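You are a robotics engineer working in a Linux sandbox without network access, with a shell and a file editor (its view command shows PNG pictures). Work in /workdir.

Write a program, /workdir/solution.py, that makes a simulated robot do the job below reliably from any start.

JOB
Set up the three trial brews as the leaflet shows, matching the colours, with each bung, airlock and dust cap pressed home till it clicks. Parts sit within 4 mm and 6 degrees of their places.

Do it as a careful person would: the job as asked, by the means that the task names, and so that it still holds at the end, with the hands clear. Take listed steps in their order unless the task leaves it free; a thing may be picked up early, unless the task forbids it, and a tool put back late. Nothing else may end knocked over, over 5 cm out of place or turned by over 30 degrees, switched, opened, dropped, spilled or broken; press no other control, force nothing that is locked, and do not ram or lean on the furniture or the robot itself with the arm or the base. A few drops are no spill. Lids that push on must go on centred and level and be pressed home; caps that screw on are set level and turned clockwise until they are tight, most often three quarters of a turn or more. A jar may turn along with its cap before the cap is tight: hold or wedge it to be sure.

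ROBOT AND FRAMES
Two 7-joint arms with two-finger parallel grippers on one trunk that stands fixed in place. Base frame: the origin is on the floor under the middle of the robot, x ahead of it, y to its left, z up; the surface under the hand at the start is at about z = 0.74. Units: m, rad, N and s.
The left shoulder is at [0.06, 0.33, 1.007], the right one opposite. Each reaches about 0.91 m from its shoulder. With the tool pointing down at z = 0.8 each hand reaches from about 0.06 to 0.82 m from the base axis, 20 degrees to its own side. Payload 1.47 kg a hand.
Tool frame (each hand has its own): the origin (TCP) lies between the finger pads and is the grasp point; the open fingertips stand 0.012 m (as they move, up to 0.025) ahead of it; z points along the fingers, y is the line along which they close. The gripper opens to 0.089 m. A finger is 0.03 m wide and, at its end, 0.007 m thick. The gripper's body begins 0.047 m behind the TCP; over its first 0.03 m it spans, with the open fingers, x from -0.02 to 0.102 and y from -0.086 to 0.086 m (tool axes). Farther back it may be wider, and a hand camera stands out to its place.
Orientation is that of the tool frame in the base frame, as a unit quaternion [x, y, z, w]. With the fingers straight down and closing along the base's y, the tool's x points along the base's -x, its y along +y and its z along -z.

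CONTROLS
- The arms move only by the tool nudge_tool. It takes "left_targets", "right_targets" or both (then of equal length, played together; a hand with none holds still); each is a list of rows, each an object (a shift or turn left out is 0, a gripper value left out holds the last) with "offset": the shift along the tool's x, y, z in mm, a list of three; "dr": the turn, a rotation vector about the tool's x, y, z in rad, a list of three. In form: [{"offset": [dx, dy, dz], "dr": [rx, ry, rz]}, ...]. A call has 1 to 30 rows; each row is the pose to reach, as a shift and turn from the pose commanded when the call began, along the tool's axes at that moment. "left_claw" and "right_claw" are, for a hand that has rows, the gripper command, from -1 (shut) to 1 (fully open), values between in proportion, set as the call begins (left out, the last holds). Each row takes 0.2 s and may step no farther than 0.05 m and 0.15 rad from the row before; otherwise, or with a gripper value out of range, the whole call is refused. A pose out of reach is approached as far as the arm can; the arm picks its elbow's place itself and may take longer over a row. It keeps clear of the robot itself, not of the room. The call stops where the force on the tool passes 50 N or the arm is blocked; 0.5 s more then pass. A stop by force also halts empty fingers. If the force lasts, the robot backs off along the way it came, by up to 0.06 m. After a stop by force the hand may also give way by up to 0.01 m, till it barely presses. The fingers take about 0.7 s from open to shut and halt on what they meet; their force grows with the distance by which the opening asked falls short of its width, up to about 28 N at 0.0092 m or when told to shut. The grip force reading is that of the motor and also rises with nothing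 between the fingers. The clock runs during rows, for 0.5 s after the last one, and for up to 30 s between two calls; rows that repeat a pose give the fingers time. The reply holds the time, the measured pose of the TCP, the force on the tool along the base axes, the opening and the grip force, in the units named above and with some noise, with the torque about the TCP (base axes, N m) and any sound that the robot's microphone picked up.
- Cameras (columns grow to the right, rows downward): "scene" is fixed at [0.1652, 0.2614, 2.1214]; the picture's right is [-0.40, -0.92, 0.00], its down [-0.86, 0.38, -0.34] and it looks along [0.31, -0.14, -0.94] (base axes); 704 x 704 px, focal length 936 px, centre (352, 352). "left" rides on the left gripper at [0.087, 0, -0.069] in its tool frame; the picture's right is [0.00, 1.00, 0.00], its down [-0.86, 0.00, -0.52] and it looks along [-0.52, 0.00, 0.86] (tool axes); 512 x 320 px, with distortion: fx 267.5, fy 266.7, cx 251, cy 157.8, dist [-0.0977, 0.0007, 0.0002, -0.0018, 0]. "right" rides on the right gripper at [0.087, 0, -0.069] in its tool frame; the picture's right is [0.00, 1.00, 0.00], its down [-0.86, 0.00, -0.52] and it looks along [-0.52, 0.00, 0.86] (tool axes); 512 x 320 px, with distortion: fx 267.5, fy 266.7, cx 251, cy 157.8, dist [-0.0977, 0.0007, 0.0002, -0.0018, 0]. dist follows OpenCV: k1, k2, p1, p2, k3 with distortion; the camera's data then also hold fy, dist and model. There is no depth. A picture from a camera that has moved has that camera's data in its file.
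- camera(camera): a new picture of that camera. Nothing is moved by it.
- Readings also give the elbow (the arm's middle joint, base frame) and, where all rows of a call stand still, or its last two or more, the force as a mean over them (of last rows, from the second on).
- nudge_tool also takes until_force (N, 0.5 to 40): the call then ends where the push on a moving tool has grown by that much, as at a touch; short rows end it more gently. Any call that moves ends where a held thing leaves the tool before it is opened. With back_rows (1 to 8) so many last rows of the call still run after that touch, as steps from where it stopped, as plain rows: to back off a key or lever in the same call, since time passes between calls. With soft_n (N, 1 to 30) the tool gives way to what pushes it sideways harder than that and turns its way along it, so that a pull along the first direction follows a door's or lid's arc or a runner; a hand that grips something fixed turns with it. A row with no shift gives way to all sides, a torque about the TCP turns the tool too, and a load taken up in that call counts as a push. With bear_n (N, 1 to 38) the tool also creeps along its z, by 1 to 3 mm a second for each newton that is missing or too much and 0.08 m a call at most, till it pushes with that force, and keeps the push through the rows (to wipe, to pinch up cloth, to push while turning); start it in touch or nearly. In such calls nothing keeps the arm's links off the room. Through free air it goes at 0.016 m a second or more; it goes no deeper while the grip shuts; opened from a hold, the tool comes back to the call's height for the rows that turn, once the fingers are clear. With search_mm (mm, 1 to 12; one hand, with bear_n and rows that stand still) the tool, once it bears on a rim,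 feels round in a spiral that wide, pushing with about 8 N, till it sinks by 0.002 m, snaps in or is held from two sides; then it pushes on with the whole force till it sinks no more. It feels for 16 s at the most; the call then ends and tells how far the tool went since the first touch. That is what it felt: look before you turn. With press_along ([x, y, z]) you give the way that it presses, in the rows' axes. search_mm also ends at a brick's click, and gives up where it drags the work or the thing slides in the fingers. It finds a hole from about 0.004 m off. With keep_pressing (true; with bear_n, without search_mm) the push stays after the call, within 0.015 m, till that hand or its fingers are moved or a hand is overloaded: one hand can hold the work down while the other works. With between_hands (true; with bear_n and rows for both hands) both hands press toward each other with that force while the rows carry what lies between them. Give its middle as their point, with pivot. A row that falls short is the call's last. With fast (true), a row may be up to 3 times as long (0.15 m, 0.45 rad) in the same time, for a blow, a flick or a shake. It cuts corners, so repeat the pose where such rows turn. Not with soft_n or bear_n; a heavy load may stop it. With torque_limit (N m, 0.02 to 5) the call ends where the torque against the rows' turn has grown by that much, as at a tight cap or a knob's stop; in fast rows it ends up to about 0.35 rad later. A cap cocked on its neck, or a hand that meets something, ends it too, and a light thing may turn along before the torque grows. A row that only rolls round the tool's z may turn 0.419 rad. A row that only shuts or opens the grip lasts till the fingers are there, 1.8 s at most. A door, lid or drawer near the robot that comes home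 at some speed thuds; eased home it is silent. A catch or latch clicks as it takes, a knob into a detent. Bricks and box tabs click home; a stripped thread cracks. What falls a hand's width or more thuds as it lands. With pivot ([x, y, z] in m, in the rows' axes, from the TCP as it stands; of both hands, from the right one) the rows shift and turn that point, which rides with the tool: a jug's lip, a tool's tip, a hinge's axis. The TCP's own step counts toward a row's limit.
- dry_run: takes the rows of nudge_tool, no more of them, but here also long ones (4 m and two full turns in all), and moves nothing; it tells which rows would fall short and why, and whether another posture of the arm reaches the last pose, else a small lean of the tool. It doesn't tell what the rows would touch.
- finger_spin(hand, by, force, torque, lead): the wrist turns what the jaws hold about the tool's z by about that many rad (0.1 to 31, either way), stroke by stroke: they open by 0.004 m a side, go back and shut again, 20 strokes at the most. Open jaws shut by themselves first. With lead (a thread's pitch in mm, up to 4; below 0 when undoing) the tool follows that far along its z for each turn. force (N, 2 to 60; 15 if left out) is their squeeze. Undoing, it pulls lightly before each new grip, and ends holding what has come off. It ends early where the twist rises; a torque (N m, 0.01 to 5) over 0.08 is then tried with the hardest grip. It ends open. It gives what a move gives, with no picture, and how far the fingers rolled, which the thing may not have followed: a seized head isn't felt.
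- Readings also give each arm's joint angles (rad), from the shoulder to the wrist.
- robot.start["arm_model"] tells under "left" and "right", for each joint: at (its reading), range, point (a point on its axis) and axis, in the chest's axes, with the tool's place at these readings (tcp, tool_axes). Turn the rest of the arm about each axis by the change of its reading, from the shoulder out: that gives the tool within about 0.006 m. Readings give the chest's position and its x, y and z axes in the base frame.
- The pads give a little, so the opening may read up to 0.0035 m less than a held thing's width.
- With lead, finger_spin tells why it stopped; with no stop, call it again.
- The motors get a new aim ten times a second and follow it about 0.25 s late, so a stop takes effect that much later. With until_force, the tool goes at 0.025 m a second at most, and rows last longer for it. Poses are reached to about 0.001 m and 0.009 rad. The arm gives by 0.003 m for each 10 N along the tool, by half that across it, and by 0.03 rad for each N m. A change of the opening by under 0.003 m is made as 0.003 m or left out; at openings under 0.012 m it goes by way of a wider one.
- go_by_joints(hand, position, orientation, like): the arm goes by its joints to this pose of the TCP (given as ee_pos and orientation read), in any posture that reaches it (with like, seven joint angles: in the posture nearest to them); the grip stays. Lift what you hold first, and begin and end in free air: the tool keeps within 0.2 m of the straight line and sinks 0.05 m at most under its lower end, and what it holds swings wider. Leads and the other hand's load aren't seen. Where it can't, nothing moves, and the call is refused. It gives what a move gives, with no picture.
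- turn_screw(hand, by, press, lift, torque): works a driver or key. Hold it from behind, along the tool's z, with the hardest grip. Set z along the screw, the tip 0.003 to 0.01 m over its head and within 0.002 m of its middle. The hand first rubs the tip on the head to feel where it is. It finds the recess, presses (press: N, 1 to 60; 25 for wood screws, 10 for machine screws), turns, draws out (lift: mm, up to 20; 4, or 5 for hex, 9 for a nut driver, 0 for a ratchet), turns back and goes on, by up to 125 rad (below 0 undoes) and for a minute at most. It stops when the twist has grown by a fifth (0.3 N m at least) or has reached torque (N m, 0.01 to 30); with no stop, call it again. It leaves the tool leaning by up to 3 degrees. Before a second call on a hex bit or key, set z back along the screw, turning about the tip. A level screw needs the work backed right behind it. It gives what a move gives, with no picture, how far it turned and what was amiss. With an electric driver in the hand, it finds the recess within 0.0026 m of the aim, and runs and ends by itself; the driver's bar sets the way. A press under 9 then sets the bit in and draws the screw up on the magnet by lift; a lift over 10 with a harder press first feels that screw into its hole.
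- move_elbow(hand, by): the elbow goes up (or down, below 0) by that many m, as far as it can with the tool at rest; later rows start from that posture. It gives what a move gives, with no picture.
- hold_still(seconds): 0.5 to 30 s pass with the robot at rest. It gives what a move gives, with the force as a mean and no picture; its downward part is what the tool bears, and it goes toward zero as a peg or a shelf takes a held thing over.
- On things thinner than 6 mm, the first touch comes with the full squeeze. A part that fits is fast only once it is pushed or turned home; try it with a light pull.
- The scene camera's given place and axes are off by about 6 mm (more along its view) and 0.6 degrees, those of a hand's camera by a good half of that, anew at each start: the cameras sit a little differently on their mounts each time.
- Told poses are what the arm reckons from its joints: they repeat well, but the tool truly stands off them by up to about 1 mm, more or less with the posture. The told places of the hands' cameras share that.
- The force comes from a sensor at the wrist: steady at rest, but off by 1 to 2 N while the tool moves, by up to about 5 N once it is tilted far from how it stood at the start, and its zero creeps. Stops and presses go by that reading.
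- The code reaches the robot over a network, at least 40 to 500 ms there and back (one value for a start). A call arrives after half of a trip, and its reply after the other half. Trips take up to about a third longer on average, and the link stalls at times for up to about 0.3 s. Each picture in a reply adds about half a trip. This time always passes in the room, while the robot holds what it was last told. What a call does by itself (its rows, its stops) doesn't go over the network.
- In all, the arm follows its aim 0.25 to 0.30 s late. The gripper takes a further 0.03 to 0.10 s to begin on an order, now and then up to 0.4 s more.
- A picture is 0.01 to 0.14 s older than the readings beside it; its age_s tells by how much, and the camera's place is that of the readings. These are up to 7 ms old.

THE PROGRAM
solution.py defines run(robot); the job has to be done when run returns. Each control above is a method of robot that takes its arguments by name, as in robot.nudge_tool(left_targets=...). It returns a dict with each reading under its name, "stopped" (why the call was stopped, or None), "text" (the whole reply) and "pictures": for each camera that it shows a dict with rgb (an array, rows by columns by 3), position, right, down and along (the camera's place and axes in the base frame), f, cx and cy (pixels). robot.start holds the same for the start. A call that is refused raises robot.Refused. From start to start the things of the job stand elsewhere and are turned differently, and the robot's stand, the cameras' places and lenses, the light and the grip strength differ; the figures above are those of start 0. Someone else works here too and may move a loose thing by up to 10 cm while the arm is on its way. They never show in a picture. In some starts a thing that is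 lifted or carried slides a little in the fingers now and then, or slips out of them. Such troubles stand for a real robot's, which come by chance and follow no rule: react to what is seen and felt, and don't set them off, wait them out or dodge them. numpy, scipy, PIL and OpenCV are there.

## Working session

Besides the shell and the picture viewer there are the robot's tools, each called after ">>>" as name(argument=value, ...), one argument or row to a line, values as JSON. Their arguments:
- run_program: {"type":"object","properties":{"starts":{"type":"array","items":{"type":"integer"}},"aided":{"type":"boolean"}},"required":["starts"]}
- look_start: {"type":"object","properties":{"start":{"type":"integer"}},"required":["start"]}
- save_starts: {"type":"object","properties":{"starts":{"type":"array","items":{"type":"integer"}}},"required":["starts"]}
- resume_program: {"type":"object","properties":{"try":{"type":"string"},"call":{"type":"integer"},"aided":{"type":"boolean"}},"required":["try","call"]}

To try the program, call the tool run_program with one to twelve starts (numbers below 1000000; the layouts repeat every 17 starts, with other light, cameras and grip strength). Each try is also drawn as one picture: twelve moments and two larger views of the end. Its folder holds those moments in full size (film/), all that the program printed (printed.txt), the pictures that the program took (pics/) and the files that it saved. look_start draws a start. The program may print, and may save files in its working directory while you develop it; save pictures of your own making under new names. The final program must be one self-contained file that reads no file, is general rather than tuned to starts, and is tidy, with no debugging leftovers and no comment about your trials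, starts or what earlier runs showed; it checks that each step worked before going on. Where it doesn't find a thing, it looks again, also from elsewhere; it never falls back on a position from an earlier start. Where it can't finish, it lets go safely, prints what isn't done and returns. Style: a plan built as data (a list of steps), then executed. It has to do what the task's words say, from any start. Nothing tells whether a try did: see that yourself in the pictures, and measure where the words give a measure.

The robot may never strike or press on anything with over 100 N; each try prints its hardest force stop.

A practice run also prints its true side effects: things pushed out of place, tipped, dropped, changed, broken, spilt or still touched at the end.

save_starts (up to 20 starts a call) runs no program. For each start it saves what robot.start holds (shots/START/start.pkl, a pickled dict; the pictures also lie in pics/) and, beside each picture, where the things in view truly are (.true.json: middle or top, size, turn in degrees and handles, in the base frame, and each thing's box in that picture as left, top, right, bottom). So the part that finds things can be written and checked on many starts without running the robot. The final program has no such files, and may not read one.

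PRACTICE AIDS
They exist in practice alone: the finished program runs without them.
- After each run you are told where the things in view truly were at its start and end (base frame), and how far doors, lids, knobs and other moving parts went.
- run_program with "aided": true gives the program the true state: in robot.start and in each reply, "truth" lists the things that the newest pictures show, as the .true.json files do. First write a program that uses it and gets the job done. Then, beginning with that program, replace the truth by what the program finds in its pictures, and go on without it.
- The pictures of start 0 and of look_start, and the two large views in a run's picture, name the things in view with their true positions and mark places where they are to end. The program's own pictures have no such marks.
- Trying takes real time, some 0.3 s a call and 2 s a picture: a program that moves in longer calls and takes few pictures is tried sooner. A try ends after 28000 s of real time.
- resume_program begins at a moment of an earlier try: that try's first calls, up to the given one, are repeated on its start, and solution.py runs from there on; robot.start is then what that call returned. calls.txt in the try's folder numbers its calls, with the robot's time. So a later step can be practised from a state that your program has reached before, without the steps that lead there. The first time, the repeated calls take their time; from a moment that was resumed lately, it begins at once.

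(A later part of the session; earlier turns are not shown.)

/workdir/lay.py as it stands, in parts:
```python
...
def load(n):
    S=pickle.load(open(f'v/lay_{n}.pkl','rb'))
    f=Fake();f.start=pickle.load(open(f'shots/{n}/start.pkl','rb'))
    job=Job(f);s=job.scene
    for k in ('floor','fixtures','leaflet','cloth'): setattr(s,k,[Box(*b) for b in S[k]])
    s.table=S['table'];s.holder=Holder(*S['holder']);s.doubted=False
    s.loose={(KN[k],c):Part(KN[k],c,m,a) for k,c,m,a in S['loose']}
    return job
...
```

```bash
cd /workdir; cat src/i_scene.py src/f_find.py; cat endpics.py; ls runs/057_start220 runs/057_start220/pics | head -80
```

```text
# ----------------------------------------------------------------------------------------------
# What is known of the table
# ----------------------------------------------------------------------------------------------
MAST = Box.between((-0.18, -0.03, 0), (-0.12, 0.03, 2.5))           # on the robot's stand, between its arms


class Scene:
    def __init__(self, arms):
        self.bases = [MAST] + [Balls(arm.kinematics.shoulder - np.arange(0, 0.3, 0.05)[:, None] * UP, np.full(6, 0.085))
                               for arm in arms]
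        self.floor = [Box.between((0.15, -1, 0), (1.5, 1, 0.92))]  # until the table has been seen
        self.fixtures = [Box.between((0.85, -1, 0), (1.5, 1, 1.01)), Box.between((-1, 0.55, 0), (2, 2, 2.5)),
                         Box.between((-1, -2, 0), (2, -0.66, 2.5))]
        self.leaflet, self.cloth, self.table, self.holder = [], [], None, None
        self.loose = {}             # by kind and colour
        self.placed = {colour: [] for colour in COLOURS}
        self.doubted = True         # whether the whole table has to be looked at again

    @property
    def filled(self):
        return [colour for colour in COLOURS if self.placed[colour]]

    def brew(self, colour):
        """What stands in a well so far, as one part."""
        return self.holder.content(BREW_WITH[self.placed[colour][-1]], colour)

    def seat(self, kind, colour):
        """A part as it is to end."""
        return Part.standing(kind, colour, self.holder.well(colour) + (BREW_WITH[kind].height - kind.height - BOTTLE.sinks) * UP)

    def parts(self, without=None):
        """The loose parts and the brews, but for the one that a given part is or belongs to."""
        parts = list(self.loose.values()) + [self.brew(colour) for colour in self.filled]
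        return [part for part in parts if not without or part.colour != without.colour or part.distance(without.middle) > 0]

    def furniture(self):
        return self.bases + self.fixtures + self.leaflet + self.cloth + ([self.holder.box()] if self.holder else [])

    def missing(self):
        return [(kind, colour) for kind in KINDS for colour in COLOURS
                if (kind, colour) not in self.loose and kind not in self.placed[colour]]

    def later(self, kind):
        """The scene as it will be when the turn of a kind of part has come."""
        scene, earlier = copy.copy(self), KINDS[:KINDS.index(kind)]
        scene.placed = {colour: list(earlier) for colour in COLOURS}
        scene.loose = {key: part for key, part in self.loose.items() if part.kind not in earlier}
        return scene

    def take_in(self, views):
        """Finds everything anew in views of the whole table."""
        if self.table is None:
            table = find_table(views)
            (_, right, _), (back, left, _) = FLOOR_PLAN[table].min(0), FLOOR_PLAN[table].max(0)
            boards = find_boards(views, table)
            self.floor = [Box.between((-0.1, -1.5, 0), (1.5, 1.5, TABLE))] + boards[:2]
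            self.fixtures = boards[2:] + [Box.between((back + 0.01, -2, 0), (2, 2, 2.5)),
                                          Box.between((-1, left + 0.03, 0), (2, 2, 2.5)),
                                          Box.between((-1, -2, 0), (2, right - 0.03, 2.5))]
            self.table = table
        self.leaflet = find_leaflet(views) or self.leaflet
        holder = find_holder(views, self.table, self.holder, self.filled)
        self.holder, self.doubted = holder or self.holder, not holder
        if not holder:
            raise Trouble("the holder is not in sight")
        self.loose, known = {}, self.floor[1:] + self.leaflet + [holder.box()]
        self.cloth = find_cloth([masked(view, self.parts()) for view in views], self.table, known) or self.cloth
        self.search(views)

    def search(self, views):
        """Looks in some views for the parts whose place isn't known."""
        cells = FLOOR_PLAN[np.ix_(self.table.any(1), self.table.any(0))]
        solid = self.leaflet + [self.holder.box()]
        for group, colour in itertools.product((KINDS[:1], KINDS[1:]), COLOURS):
            kinds = [kind for kind in group if (kind, colour) in self.missing()]
            if kinds:
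                taken = self.floor[1:] + self.furniture() + [part for part in self.parts()
                                                             if part.colour == colour or part.kind.liquid]
                points = sightings(views, colour + " bottle" * kinds[0].liquid, cells, taken, 3 * len(kinds) + 1)
                for part in find_parts(views, kinds, colour, points, solid):
                    self.loose[part.kind, colour] = part

    def of(self, views, part):
        """The views that show a part, without what stands before it."""
        others = [other for other in self.parts(without=part) if norm(other.middle - part.middle) < 0.25]
        return [unblocked(view, part, others) for view in views if showing([view], part.middle) or showing([view], part.top)]

    def review(self, views, wanted):
        """Fits a part and its neighbours to new views, and looks for those that are no longer there."""
        count = len(self.loose)
        for key, part in list(self.loose.items()):
            near = self.of(views, part) if norm(part.middle - wanted.middle) < 0.16 else []
            if len(near) > (0 if part is wanted else 2):
                starts = [part] + (guesses(near, part.kind, part.colour, part.middle, [])[:2] if part is wanted else [])
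                fits = [settled(near, start) for start in starts]
                fit = max(fits, key=lambda fit: credibility(near, fit))
                if credibility(near, fit) > CREDIBLE:
                    self.loose[key] = fit
                elif credibility(near, fit) < ABSENT:
                    del self.loose[key]
        key = wanted.kind, wanted.colour
        if self.loose.get(key) is wanted:
            del self.loose[key]
        if len(self.loose) < count:
            self.search(views)
        if wanted.kind == CAP and key in self.loose:
            self.loose[key] = faced(self.of(views, self.loose[key]), self.loose[key])

    def fit_brew(self, views, brew):
        """A brew as the views show it; None if they don't."""
        near = self.of(views, brew)
        rocking = np.c_[np.eye(3)[:2] * brew.kind.height / 2, np.eye(3)[:2]]
        fits = [fit_edges(near, brew, np.vstack([0.1 * SLIDING, 0.02 * UNTURNED[2:], lean * rocking]))
                for lean in (0.02, 0.08) if near]
        scores = [credibility(near, fit) - penalty for fit, penalty in zip(fits, (0, 0.12))]
        return fits[np.argmax(scores)] if max(scores, default=0) > CREDIBLE else None

    def follow(self, views, kind, colour):
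        """Finds the holder again in close views, and gives what stands below the seat of a part.

        A hand that holds a bottle from the side may get only flat views of the holder."""
        for anew in (False, True):
            holder = (find_holder(views, self.table, self.holder, self.filled) if anew
                      else align_holder(views, self.holder, self.filled))
            if kind == BOTTLE and not holder:
                holder = align_holder(views, self.holder, self.filled, steep=0.2)
            self.holder = holder or self.holder
            brew = None if kind == BOTTLE else self.fit_brew(views, self.holder.content(BELOW[kind], colour))
            if holder and kind == BOTTLE or brew and (holder or anew or brew.lean < 0.06):
                return brew
        raise Trouble(f"the place of the {colour} {kind.name} is not seen")

    def free_spots(self, count):
        """Places on the table with plenty of room round them."""
        spots = FLOOR_PLAN[ndimage.binary_erosion(self.table, iterations=round(0.1 / CELL))][::7] + TABLE * UP
        scores = (clearance(self.furniture() + self.parts(), spots[:, None] + 0.015 * UP, enough=0.13)
                  + 2 * clearance(self.floor[1:], spots[:, None], enough=0.06)
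                  - 0.15 * np.hypot(spots[:, 0] - 0.45, np.abs(spots[:, 1]) - 0.25))
        chosen = []
        for _ in range(count):
            chosen.append(spots[scores.argmax()])
            scores[norm(spots - chosen[-1]) < 0.2] = -np.inf
        return chosen


# ----------------------------------------------------------------------------------------------
# Finding things on the table
# ----------------------------------------------------------------------------------------------
CELL = 0.005
FLOOR_PLAN = np.stack(np.meshgrid(np.arange(0.15, 1.2, CELL), np.arange(-0.95, 0.85, CELL), [0.0], indexing="ij"), -1)[:, :, 0]
LEAFLET_SHEET = pose(turn((0, -np.radians(60), 0)), (0.081, 0, 0.132))     # from the middle of its foot


def seen_at(views, name, points):
    """For each view and point: the value of a map there, and whether the point is in sight."""
    pixels = [view.project(points) for view in views]
    return (np.array([sample(view.map(name), at) for view, at in zip(views, pixels)]),
            np.array([sample(view.open, at) for view, at in zip(views, pixels)]) > 0.9)


def showing(views, point, most=6):
    """The nearest views that have a point in sight."""
    found = [view for view in views if sample(view.open, view.project(point)[None])[0] > 0.9]
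    return sorted(found, key=lambda view: norm(view.eye - point))[:most]


def votes(views, name, points, least=1):
    """How well the views agree that a map's colour is at some points; at least so many have to see them."""
    values, seen = seen_at(views, name, points)
    return np.sum(values * seen, 0) / np.maximum(seen.sum(0), least)


def peaks(values, width, count, least):
    """The indices of the highest local peaks."""
    found = np.argwhere((values == ndimage.maximum_filter(values, width)) & (values > least))
    return [tuple(index) for index in sorted(found, key=lambda index: -values[tuple(index)])[:count]]


def border(length, width):
    """Points along the edge of a rectangle."""
    steps = np.linspace(-0.5, 0.5, 16)
    return np.vstack([grid(steps, (-0.5, 0.5), [0]), grid((-0.5, 0.5), steps, [0])]) * (length, width, 0)


def find_sheet(views, name, size, face, spots):
    """The (x, y, yaw) of a rectangle of some colour, near the best of some spots, and how clearly it shows."""
    def contrast(tried, band):
        inside, outside = (votes(views, name, apply(level(tried) @ face, border(*(np.array(size) + 2 * by))), 2)
                           for by in (-band, band))
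        return inside.mean(1) - outside.mean(1)

    spot, step = spots[contrast(spots, 0.02).argmax()], 0.016
    while step > 0.0004:
        near = spot + step * grid((0, -1, 1), (0, -1, 1), (0, -7, 7))
        best = contrast(near, max(step, 0.003)).argmax()
        spot, step = near[best], step if best else step / 2
    return spot, contrast(spot[None], 0.008)[0]


def find_flat(views, name, sizes, height, within, count):
    """Flat rectangles of some colour, the clearest first, each as (spot, size, clearness)."""
    shown = ndimage.gaussian_filter(votes(views, name, FLOOR_PLAN + height * UP, 2) * within, 0.05 / CELL)
    found = []
    for index in peaks(shown, int(0.15 / CELL), count, 0.15):
        spots = FLOOR_PLAN[index] + grid((-0.02, 0, 0.02), (-0.02, 0, 0.02), circle(24)[:12])
        tried = [(*find_sheet(views, name, size, pose(position=height * UP), spots), size) for size in sizes]
        found.append(max(tried, key=lambda sheet: sheet[1]))
    return [(spot, size, score) for spot, score, size in sorted(found, key=lambda sheet: -sheet[1])]


def find_table(views):
    """The cells of the floor plan that the table covers."""
    green = ndimage.binary_opening(votes(views, "green", FLOOR_PLAN + TABLE * UP, 2) > 0.7, np.ones((7, 7)))
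    labels, _ = ndimage.label(green)
    if not labels.any():
        raise Trouble("the table is not in sight")
    cells = FLOOR_PLAN[labels == np.bincount(labels[green]).argmax()]
    low, high = np.percentile(cells, [0.3, 99.7], axis=0)
    return np.all((FLOOR_PLAN >= low) & (FLOOR_PLAN <= high), -1)


def find_leaflet(views):
    spots = grid(np.arange(0.55, 1.05, 0.02), np.arange(-0.6, 0.5, 0.03), [0])
    spot, score = find_sheet(views, "white", (0.305, 0.42), shifted(LEAFLET_SHEET, TABLE * UP), spots)
    sheet = level(spot, TABLE) @ LEAFLET_SHEET
    return [Box.between((-0.156, -0.212, -0.2), (0.156, 0.212, 0), sheet)] if score > 0.15 else []


def find_boards(views, table):
    """The boards, and the rack: its dark side shows along one edge of one of them."""
    boards, racks = [], []
    for spot, size, score in find_flat(views, "wood", ((0.22, 0.22), (0.22, 0.2), (0.2, 0.22)), BOARD_TOP, table, 2):
        if score < 0.3:
            continue
        boards.append(Box.between((-size[0] / 2, -size[1] / 2, 0), (size[0] / 2, size[1] / 2, 0.01), level(spot, TABLE)))
        for frame in level(spot + circle(4)[:, None] * UP, TABLE) if size[0] == size[1] else ():
            side, top = (votes(views, "wood", apply(frame, grid(np.linspace(-0.09, 0.09, 19), [y], [z]))).mean()
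                         for y, z in ((0.055, 0.016), (0.075, 0.032)))
            racks.append((top - side, Box.between((-0.1, 0.055, 0), (0.1, 0.095, 0.032), frame)))
    return boards + [rack for _, rack in sorted(racks, key=lambda rack: -rack[0])[:1]]


def find_cloth(views, table, known):
    """Boxes round whatever else covers much of the table, such as a cloth."""
    cells = FLOOR_PLAN + 0.76 * UP
    green, seen = seen_at(views, "green", cells)
    covered = table & (np.sum(green * seen, 0) < 0.2 * seen.sum(0)) & (clearance(known, cells[:, :, None]) > 0.03)
    labels, _ = ndimage.label(covered)
    found = []
    for label in np.unique(labels[ndimage.binary_erosion(covered, np.ones((17, 17)))]):
        middle, size, angle = cv2.minAreaRect(np.float32(cells[labels == label][:, :2]))
        if max(size) < 0.4:
            found.append(Box(level((*middle, np.radians(angle)), TABLE), np.r_[np.array(size) / 2, 0.06]))
    return found


def masked(view, parts):
    """A copy of a view without what some parts cover."""
    view = copy.copy(view)
    view.open = view.open.copy()
    for part in parts:
        where, distance = drawn(view, part, part.kind.solid)
        view.open[where] *= distance > 0.002
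    return view


def unblocked(view, part, others):
    """A copy of a view without those of some other parts that stand before a part."""
    return masked(view, [other for other in others
                         if norm((other.middle - view.eye)[:2]) < norm((part.middle - view.eye)[:2])])


def align_holder(views, holder, filled, steep=0.45):
    """The holder moved onto its dots and onto the bottles in its filled wells.

    None unless two of these are seen steeply enough from above."""
    bottles = [holder.content(IN_WELL, colour) for colour in filled]
    normal, pull, count = np.diag([0.01, 0.01, 0.0003]), np.zeros(3), 0
    for expected in [holder.dot(colour) for colour in COLOURS] + bottles:
        near = [unblocked(view, expected, bottles) for view in showing(views, expected.middle)]
        near = [view for view in near if unit(view.eye - expected.middle)[2] > steep and likeness([view], expected) > 0.15]
        mark = fit_outline(near, expected, SLIDING)
        if likeness(near, mark) > 0.55:
            arm, weight = expected.middle - holder.frame[:3, 3], 1 if mark.kind == DOT else 0.02
            slopes = np.array([[1, 0, -arm[1]], [0, 1, arm[0]]])
            normal, pull = normal + weight * slopes.T @ slopes, pull + weight * slopes.T @ (mark.middle - expected.middle)[:2]
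            count += 1
    change = level(np.linalg.solve(normal, pull))
    frame = pose(change[:3, :3] @ holder.frame[:3, :3], holder.frame[:3, 3] + change[:3, 3])
    return Holder(frame, holder.colours) if count >= 2 else None


def find_holder(views, table, known, filled):
    """The holder, with the colours of its wells as its dots show them. One that is known is sought round its last place."""
    def scores(spots):
        frames = level(spots, HOLDER_TOP)
        inside, outside = (votes(views, "dark wood", apply(frames, border(0.28 + by, 0.1 + by)[::2]), 2).mean(1)
                           for by in (-0.02, 0.02))
        dots, labels = (apply(frames, WELLS + offset)[:, :, None] + radius * heading(circle(4))
                        for offset, radius in ((DOT_OFFSET, 0.005), (0.035 * UP, 0.02)))
        shown = {colour: votes(views, colour, dots, 2).mean(2) for colour in COLOURS}
        for colour in filled:
            shown[colour] += votes(views, f"{colour} brew", labels, 2).mean(2)
        return np.array([inside - outside + sum(shown[colour][:, i] for i, colour in enumerate(order)) for order in orders])

    if known:
        shifts, orders = np.arange(-0.14, 0.15, 0.02), [known.colours]
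        spots = np.r_[known.frame[:2, 3], np.arctan2(*known.frame[1::-1, 0])] + grid(shifts, shifts, np.arange(-0.9, 1, 0.15))
        spots = spots[np.argsort(-scores(spots)[0])[:6]]
    else:
        orders = list(itertools.permutations(COLOURS))
        spots = [spot + slide * heading(spot[2]) + flip * UP
                 for spot, _, _ in find_flat(views, "dark wood", ((0.28, 0.1),), HOLDER_TOP, table, 3)
                 for slide in WELLS[:, 0] for flip in (0, np.pi)]
    if not len(spots):
        return None
    shifts = np.arange(-0.016, 0.017, 0.004)
    spots = np.concatenate([spot + grid(shifts, shifts, np.arange(-0.08, 0.09, 0.04)) for spot in spots])
    order, best = divmod(scores(spots).argmax(), len(spots))
    return align_holder(views, Holder(level(spots[best], HOLDER_TOP), orders[order]), filled)
import sys,glob,cv2,numpy as np
rows=[]
for d in sorted(glob.glob(f'runs/{sys.argv[1]}_start*')):
    ps=sorted(glob.glob(d+'/pics/*.png'),key=lambda p:int(p.split('/')[-1].split('_')[0]))
    ims=[cv2.resize(cv2.imread(p),(384,240)) for p in (ps[-8],ps[-2])]
    cv2.putText(ims[0],d.split('start')[1],(4,20),0,0.7,(255,255,255),2)
    rows.append(np.hstack(ims))
if len(rows)%2: rows.append(rows[0]*0)
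cv2.imwrite('v/a.png',np.vstack([np.hstack(rows[i:i+2]) for i in range(0,len(rows),2)]))
runs/057_start220:
calls.txt
film
film.png
pics
printed.txt
solution.py

runs/057_start220/pics:
000_left.json
000_left.png
000_right.json
000_right.png
000_scene.json
000_scene.png
027_right.json
027_right.png
037_right.json
037_right.png
045_right.json
045_right.png
052_right.json
052_right.png
062_right.json
062_right.png
078_left.json
078_left.png
087_left.json
087_left.png
095_left.json
095_left.png
102_left.json
102_left.png
112_left.json
112_left.png
```

```bash
cd /workdir; cat mont.py; python3 mont.py 3 0.85 $(ls runs/057_start220/pics/*.png | grep -v scene); cat runs/057_start220/calls.txt | cut -c1-150 | tail -45; sed -n 75,224p src/d_view.py
```

```text
import cv2,numpy as np,sys
def mont(ims,cols,out,scale=1):
    ims=[cv2.imread(i) if isinstance(i,str) else i for i in ims]
    h=max(i.shape[0] for i in ims);w=max(i.shape[1] for i in ims)
    ims=[cv2.copyMakeBorder(i,0,h-i.shape[0],0,w-i.shape[1],0) for i in ims]
    while len(ims)%cols: ims.append(np.zeros_like(ims[0]))
    m=np.vstack([np.hstack(ims[i:i+cols]) for i in range(0,len(ims),cols)])
    if scale!=1: m=cv2.resize(m,None,fx=scale,fy=scale,interpolation=cv2.INTER_CUBIC if scale>1 else cv2.INTER_AREA)
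    cv2.imwrite(out,m)
if __name__=='__main__':
    mont(sys.argv[3:],int(sys.argv[1]),'v/a.png',float(sys.argv[2]))
108 137.4 s nudge_tool
109 138.4 s nudge_tool
110 140.2 s nudge_tool
111 141.3 s nudge_tool
112 142.4 s nudge_tool
113 143.3 s nudge_tool
114 144.3 s nudge_tool
115 145.9 s nudge_tool
116 147.1 s nudge_tool
117 148.1 s nudge_tool
118 149.0 s nudge_tool
119 150.0 s nudge_tool
120 151.5 s nudge_tool
121 152.7 s nudge_tool
122 153.7 s nudge_tool
123 154.6 s nudge_tool
124 155.6 s nudge_tool
125 157.3 s nudge_tool
126 158.6 s nudge_tool
127 159.5 s nudge_tool
128 160.7 s nudge_tool
129 161.8 s nudge_tool
130 162.8 s nudge_tool
131 163.8 s nudge_tool
132 164.9 s nudge_tool
133 165.9 s nudge_tool
134 166.9 s nudge_tool
135 168.0 s nudge_tool
136 169.0 s nudge_tool
137 169.9 s nudge_tool
138 171.2 s nudge_tool
139 172.2 s nudge_tool
140 173.2 s nudge_tool
141 174.3 s nudge_tool
142 175.3 s nudge_tool
143 176.3 s nudge_tool
144 177.3 s nudge_tool
145 178.3 s nudge_tool
146 179.5 s nudge_tool
147 180.7 s nudge_tool
148 181.7 s nudge_tool
149 182.6 s nudge_tool
150 183.7 s nudge_tool
151 184.7 s nudge_tool
152 185.6 s nudge_tool

    def __init__(self, camera, picture, tool, gap):
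        self.camera, self.gap, self.raw = camera, gap, picture["rgb"]
        self.told = Camera.told(picture)
        self.on_tool = np.linalg.inv(tool) @ self.told
        self.settle()

    def settle(self):
        """Takes up the camera's correction, and marks what the fingers leave open to view."""
        self.frame, self.tool = self.told @ self.camera.correction(), self.told @ np.linalg.inv(self.camera.on_tool)
        self.eye = self.frame[:3, 3]
        hidden = np.zeros(self.camera.shape, np.uint8)
        for low, high in finger_boxes(self.gap):
            if high[2] > -0.04:
                corners = grid(*zip(np.maximum(low, [-1, -1, -0.05]), high))
                outline = cv2.convexHull(self.project(apply(self.tool, corners)).round().astype(np.int32))
                cv2.fillConvexPoly(hidden, outline, 1)
        self.open = 1 - cv2.dilate(hidden, np.ones((7, 7), np.uint8)).astype(np.float32)

    def paint(self):
        """Makes maps of the colours that matter and of the edges, with the light's cast and brightness taken out."""
        rgb = cv2.GaussianBlur(self.raw.astype(np.float32), (0, 0), 0.6)
        rgb *= np.array([0.9, 1.0, 0.72], np.float32) / self.camera.table_colour.astype(np.float32)
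        light = rgb.sum(2)
        r, g, b = np.moveaxis((rgb + 0.02) / (light[..., None] + 0.06), 2, 0)
        lit = ramp(light, 0.3, 0.55)
        maps = {"red": ramp(r - 2 * g + b, 0.07, 0.21) * lit,
                "yellow": ramp(g - b, 0.16, 0.27) * ramp(r - g, -0.04, 0.04) * lit,
                "blue": ramp(b - r, -0.06, 0.16) * ramp(light, 0.2, 0.4),
                "glass": ramp(g - r, 0.045, 0.085) * ramp(b - g, 0.0, -0.03),
                "green": ramp(r - 2 * g + b, -0.09, -0.12) * ramp(r - g, 0.01, -0.01) * lit,
                "white": ramp(r - 2 * g + b, -0.115, -0.085) * ramp(np.abs(r - g - 0.01), 0.05, 0.035)
                * ramp(light, 1.2, 1.8)}
        brown = ramp(r - g, 0.04, 0.09) * ramp(g - b, 0.02, 0.05) * (1 - maps["red"]) * (1 - maps["yellow"])
        maps["wood"] = brown * ramp(light, 1.5, 2.0) * ramp(g - b, 0.08, 0.11)
        maps["dark wood"] = brown - maps["wood"]
        plum = np.maximum(ramp(g - b - 0.55 * (r - g), 0.025, 0.0), 0.6 * ramp(g - b, 0.12, 0.09) * ramp(light, 1.4, 1.1))
        maps["red bottle"] = ramp(r - g, 0.17, 0.29) * ramp(light, 0.7, 1.0) * ramp(g - b, 0.01, 0.04)
        maps["yellow bottle"] = maps["yellow"]
        maps["blue bottle"] = np.maximum(maps["blue"], plum * ramp(r - g, 0.0, 0.04) * ramp(light, 1.7, 1.3) * lit)
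        maps.update({f"{colour} brew": np.maximum(maps[colour], maps[f"{colour} bottle"]) for colour in COLOURS})
        self.maps = {name: (255 * values).astype(np.uint8) for name, values in maps.items()}
        down, right = np.gradient(np.log(cv2.GaussianBlur(rgb, (0, 0), 0.5) + 0.15), axis=(0, 1))
        tensor = np.stack([(right * right).sum(2), (right * down).sum(2), (down * down).sum(2)], -1)
        strength = np.sqrt(tensor[..., 0] + tensor[..., 2])[..., None] + 1e-6
        self.edges = (10000 * tensor / (strength * (strength + 0.08))).astype(np.int16)     # xx, xy, yy

    def map(self, name):
        return self.maps[name] / np.float32(255)

    def project(self, points):
        return self.camera.pixels((points - self.eye) @ self.frame[:3, :3])

    def rays(self, pixels):
        return self.camera.sight(pixels) @ self.frame[:3, :3].T


def meeting(frame_one, one, frame_two, two):
    """Where pairs of rays meet, and by what angle they miss each other."""
    one, two = one @ frame_one[:3, :3].T, two @ frame_two[:3, :3].T
    base = frame_two[:3, 3] - frame_one[:3, 3]
    across = np.cross(one, two)
    reach = np.sum(np.cross(base, two) * across, 1) / np.maximum(np.sum(across * across, 1), 1e-9)
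    miss = across @ base / np.sqrt(norm(np.cross(base, one)) ** 2 + norm(np.cross(base, two)) ** 2)
    return frame_one[:3, 3] + one * reach[:, None], miss


@dataclass(eq=False)
class Features:
    """What is kept of a view to calibrate its camera."""
    camera: Camera
    told: np.ndarray
    sights: np.ndarray
    described: np.ndarray

    @classmethod
    def of(cls, view):
        grey = cv2.cvtColor(view.raw, cv2.COLOR_RGB2GRAY)
        grey = cv2.convertScaleAbs(cv2.GaussianBlur(grey, (0, 0), 0.5), alpha=120 / max(np.median(grey), 20))
        clear = cv2.erode(view.open.astype(np.uint8), np.ones((21, 21), np.uint8))
        keys, described = cv2.SIFT_create(900, contrastThreshold=0.012).detectAndCompute(grey, clear)
        if len(keys) > 1:
            return cls(view.camera, view.told, view.camera.sight(cv2.KeyPoint_convert(keys) - 0.25), np.uint8(described))

    def shared(self, other):
        """The sights in each of two views of the features that both show."""
        found = cv2.BFMatcher().knnMatch(np.float32(self.described), np.float32(other.described), k=2)
        good = np.array([(a.queryIdx, a.trainIdx) for a, b in found if a.distance < 0.78 * b.distance], int).reshape(-1, 2)
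        one, two = self.sights[good[:, 0]], other.sights[good[:, 1]]
        points, miss = meeting(self.told, one, other.told, two)
        near = (np.abs(miss) < 0.04) & (points[:, 2] > 0.6) & (points[:, 2] < 1.05) & (norm(points[:, :2]) < 1.3)
        return one[near], two[near]


class Calibration:
    """Finds how the cameras truly sit on their mounts; the better, the more views it is given."""

    ENOUGH = 40                                                     # views of one camera

    def __init__(self, cameras):
        self.cameras, self.features, self.pairs = cameras, [], []
        self.errors = np.zeros(6 * len(cameras))                    # of each camera, then of each view

    def add(self, view):
        new = sum(old.camera is view.camera for old in self.features) < self.ENOUGH and Features.of(view)
        if new:
            for index, old in enumerate(self.features):
                if 0.03 < norm(old.told[:3, 3] - new.told[:3, 3]) < 0.6:
                    one, two = old.shared(new)
                    self.pairs += [(index, len(self.features), one, two)] * (len(one) >= 4)
            self.features.append(new)

    def solve(self):
        count, known = len(self.features), len(self.errors)
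        owners = np.eye(len(self.cameras))[[self.cameras.index(own.camera) for own in self.features]]
        spread = np.kron(np.c_[owners, np.eye(count)], np.eye(6))
        doubt = np.r_[np.tile([0.004] * 3 + [0.006] * 3, len(self.cameras)), np.tile([0.0004] * 3 + [0.0008] * 3, count)]
        errors, probes = np.r_[self.errors, np.zeros(len(doubt) - known)], np.vstack([np.zeros(6), 1e-6 * np.eye(6)])
        for scale in (20, 8, 4) * (not errors.any()) + (2, 1.5, 1.5) * (len(errors) > known):
            frames = [own.told @ pose(turn(error[3:] + probes[:, 3:]), error[:3] + probes[:, :3])
                      for own, error in zip(self.features, (spread @ errors).reshape(-1, 6))]
            normal, pull = np.zeros((len(spread), len(spread))), np.zeros(len(spread))
            for i, j, one, two in self.pairs:
                _, miss = meeting(frames[i][0], one, frames[j][0], two)
                slopes = np.array([meeting(frame, one, frames[j][0], two)[1] for frame in frames[i][1:]]
                                  + [meeting(frames[i][0], one, frame, two)[1] for frame in frames[j][1:]])
                slopes, miss = (slopes - miss) / 1e-6 / RAY_NOISE, miss / RAY_NOISE
                weight = 1 / (1 + (miss / scale) ** 2) ** 2
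                own = np.r_[6 * i:6 * i + 6, 6 * j:6 * j + 6]
                normal[np.ix_(own, own)] += (slopes * weight) @ slopes.T
                pull[own] += slopes @ (weight * miss)
            errors -= np.linalg.solve(spread.T @ normal @ spread + np.diag(doubt ** -2.0),
                                      spread.T @ pull + errors / doubt ** 2)
        self.errors = errors
        for camera, error in zip(self.cameras, errors.reshape(-1, 6)):
            camera.error = error


def tune(views):
    """Takes from the first views each camera's told place on its tool, and how it shows the table's colour."""
    for camera in {view.camera for view in views}:
        own = [view for view in views if view.camera is camera]
        mounts = np.array([view.on_tool for view in own])
        camera.on_tool = pose(Rotation.from_matrix(mounts[:, :3, :3]).mean().as_matrix(), mounts[:, :3, 3].mean(0))
        pixels = np.concatenate([view.raw[view.open > 0][::7] for view in own]).astype(float)
        red, green, blue = pixels.T
        camera.table_colour = np.median(pixels[(green > 0.95 * red) & (green > 1.15 * blue) & (green > 60)], 0)
    for view in views:
        view.settle()
        view.paint()
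```

View /workdir/v/a.png

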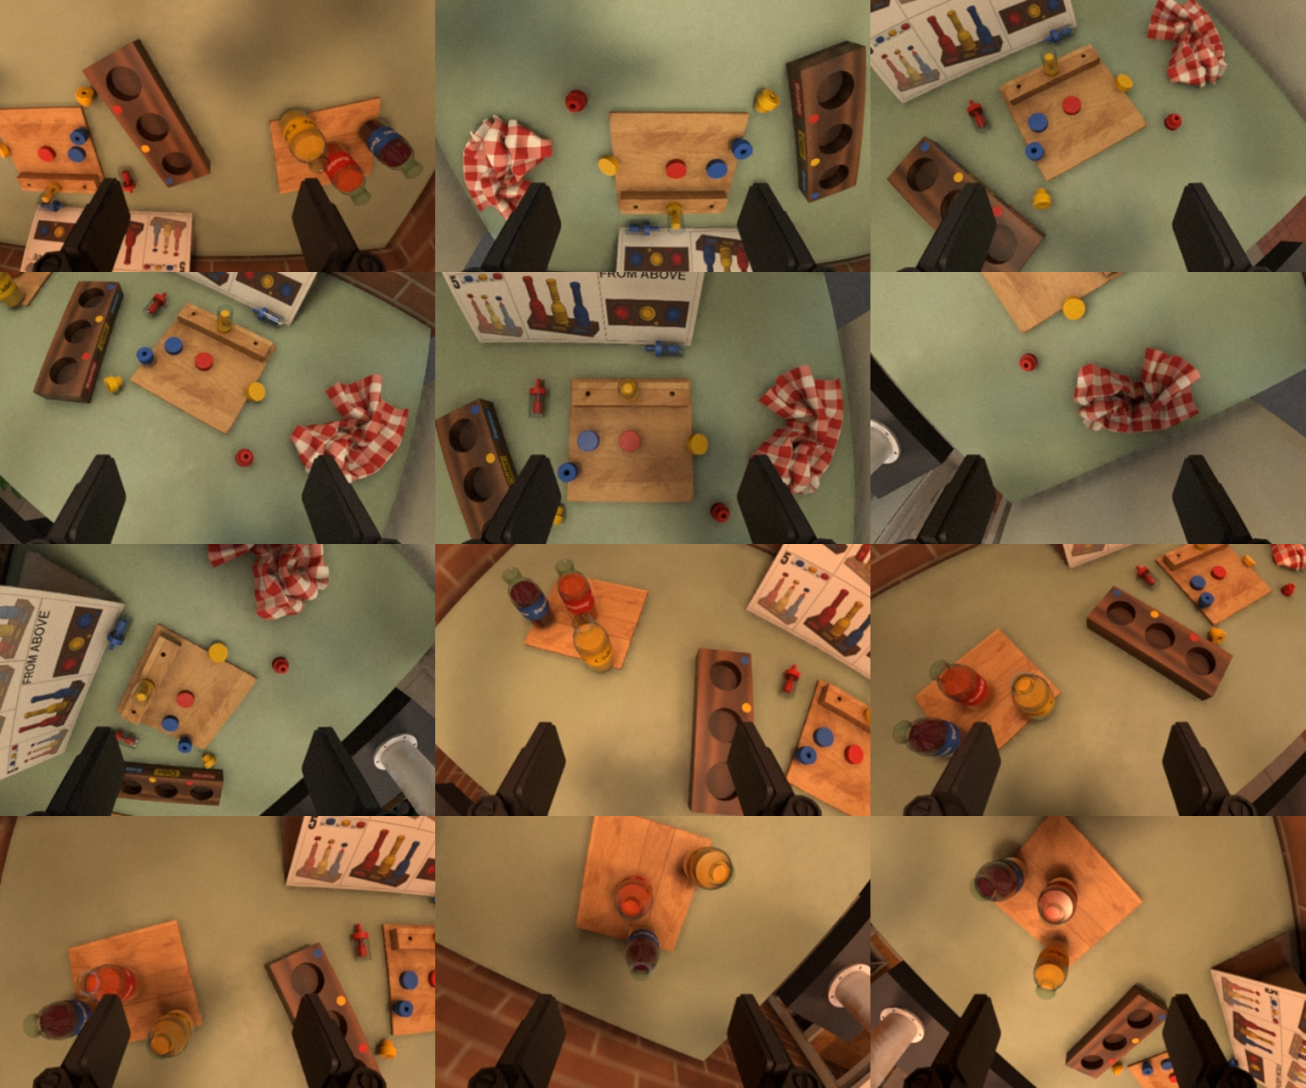

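```bash
cd /workdir; cat pv.py seq.py; ls runs/057_start219/pics | grep png | wc -l; grep -c . runs/057_start219/calls.txt; head -5 runs/057_start219/calls.txt; python3 - <<'EOF'
import glob,json
for p in sorted(glob.glob('runs/057_start219/pics/*.json'),key=lambda p:int(p.split('/')[-1].split('_')[0])):
    n=int(p.split('/')[-1].split('_')[0])
    if 500<n<1150:
        d=json.load(open(p)); print(p.split('/')[-1][:-5], [round(x,2) for x in d['position']], end=' | ')
EOF
ls shots | head -30
```

```text
# python3 pv.py run n0 n1 cols scale : montage of the pictures taken in my calls n0..n1
import sys,glob,pickle,cv2
from mont import mont
d='runs/'+sys.argv[1];n0,n1=int(sys.argv[2]),int(sys.argv[3])
files=sorted(glob.glob(d+'/pics/*.png'),key=lambda f:int(f.split('/')[-1].split('_')[0]))[3:]
f=open(d+'/rec.pkl','rb');pickle.load(f);n=0;ims=[]
while True:
    try: nm,k,r=pickle.load(f)
    except Exception: break
    if isinstance(r,str): continue
    n+=1
    for h in r['pictures']:
        fn=files.pop(0)
        if n0<=n<=n1:
            im=cv2.imread(fn);cv2.putText(im,str(n),(5,20),0,0.6,(255,255,255),2);ims.append(im);print(n,fn)
mont(ims,int(sys.argv[4]),'v/a.png',float(sys.argv[5]))
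# python3 seq.py run n0 n1 cols scale : montage of pictures whose file number is n0..n1
import sys,glob,cv2
from mont import mont
num=lambda f:int(f.split('/')[-1].split('_')[0])
ims=[]
for f in sorted(glob.glob(f'runs/{sys.argv[1]}/pics/*.png'),key=num):
    if int(sys.argv[2])<=num(f)<=int(sys.argv[3]):
        im=cv2.imread(f);cv2.putText(im,f.split('/')[-1][:-4],(5,22),0,0.8,(255,255,255),2);ims.append(im)
mont(ims,int(sys.argv[4]),'v/a.png',float(sys.argv[5]))
235
1776
1 1.1 s nudge_tool
2 2.4 s go_by_joints
3 3.6 s go_by_joints
4 4.8 s go_by_joints
5 6.1 s go_by_joints
515_right [0.62, -0.29, 0.92] | 518_right [0.57, -0.48, 0.92] | 526_right [0.43, -0.32, 0.89] | 533_right [0.62, -0.32, 0.88] | 539_right [0.62, -0.32, 0.94] | 543_right [0.51, 0.1, 1.02] | 547_right [0.6, 0.08, 0.99] | 568_right [0.59, -0.17, 0.93] | 572_right [0.53, -0.39, 0.91] | 577_right [0.36, -0.12, 0.91] | 583_right [0.49, -0.19, 0.88] | 588_right [0.58, -0.23, 0.95] | 592_right [0.36, -0.12, 0.91] | 598_right [0.45, -0.41, 0.91] | 601_right [0.5, -0.4, 0.91] | 605_right [0.59, -0.14, 0.95] | 612_right [0.36, -0.17, 0.91] | 621_right [0.58, -0.24, 0.88] | 627_right [0.58, -0.24, 0.92] | 633_right [0.56, -0.09, 0.85] | 638_right [0.69, -0.1, 0.85] | 657_left [0.47, 0.16, 0.92] | 661_left [0.4, 0.38, 0.9] | 666_left [0.25, 0.1, 0.9] | 673_left [0.28, 0.14, 0.87] | 679_left [0.28, 0.14, 0.91] | 684_left [0.45, 0.23, 1.02] | 688_left [0.63, 0.18, 1.02] | 712_right [0.73, -0.52, 0.95] | 718_right [0.57, -0.69, 0.95] | 728_right [0.56, -0.49, 0.91] | 731_right [0.58, -0.52, 0.93] | 740_right [0.45, -0.7, 0.94] | 749_right [0.7, -0.68, 0.94] | 757_right [0.43, -0.16, 1.16] | 768_right [0.42, -0.28, 1.16] | 778_right [0.66, -0.26, 1.16] | 785_right [0.66, -0.34, 1.16] | 791_right [0.7, -0.44, 1.16] |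 803_left [0.49, -0.02, 1.16] | 810_left [0.44, 0.35, 1.16] | 817_left [0.64, 0.36, 1.16] | 822_left [0.57, 0.19, 1.16] | 827_left [0.67, 0.47, 1.16] | 831_left [0.69, 0.17, 1.07] | 838_left [0.63, -0.09, 1.08] | 843_left [0.52, -0.04, 1.04] | 856_left [0.63, -0.09, 1.08] | 862_left [0.69, 0.17, 1.07] | 867_left [0.57, 0.17, 1.03] | 878_right [0.62, -0.4, 0.9] | 882_right [0.48, -0.54, 0.88] | 887_right [0.48, -0.26, 0.88] | 896_right [0.48, -0.5, 0.85] | 902_right [0.48, -0.5, 0.9] | 906_right [0.61, -0.01, 1.07] | 912_right [0.61, 0.14, 1.07] | 931_right [0.67, -0.3, 0.9] | 935_right [0.52, -0.17, 0.88] | 941_right [0.53, -0.44, 0.88] | 951_right [0.55, -0.35, 0.91] | 957_right [0.55, -0.35, 0.96] | 962_right [0.68, -0.03, 1.09] | 966_right [0.68, 0.12, 1.09] | 979_right [0.7, -0.1, 1.09] | 984_right [0.67, 0.14, 1.1] | 993_right [0.52, -0.07, 1.03] | 1008_right [0.68, 0.09, 1.09] | 1013_right [0.68, -0.06, 1.09] | 1018_right [0.6, 0.12, 1.09] | 1037_right [0.31, 0.27, 0.91] | 1041_right [0.49, 0.31, 0.97] | 1049_right [0.46, 0.15, 0.91] | 1060_right [0.38, 0.35, 0.9] | 1066_right [0.38, 0.35, 0.95] | 1071_right [0.65, 0.0, 1.09] | 1075_right [0.74, -0.03, 1.09] | 1086_right [0.72, -0.06, 1.1] | 1091_right [0.52, 0.1, 1.05] | 1098_right [0.57, -0.13, 1.03] | 1110_right [0.68, 0.03, 1.12] | 1114_right [0.74, -0.03, 1.09] | 1119_right [0.64, 0.12, 1.09] | 1139_right [0.47, -0.23, 0.91] | 1144_right [0.67, -0.22, 0.91] | 0
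1
10
11
12
13
14
15
16
2
3
4
5
6
7
8
9
```

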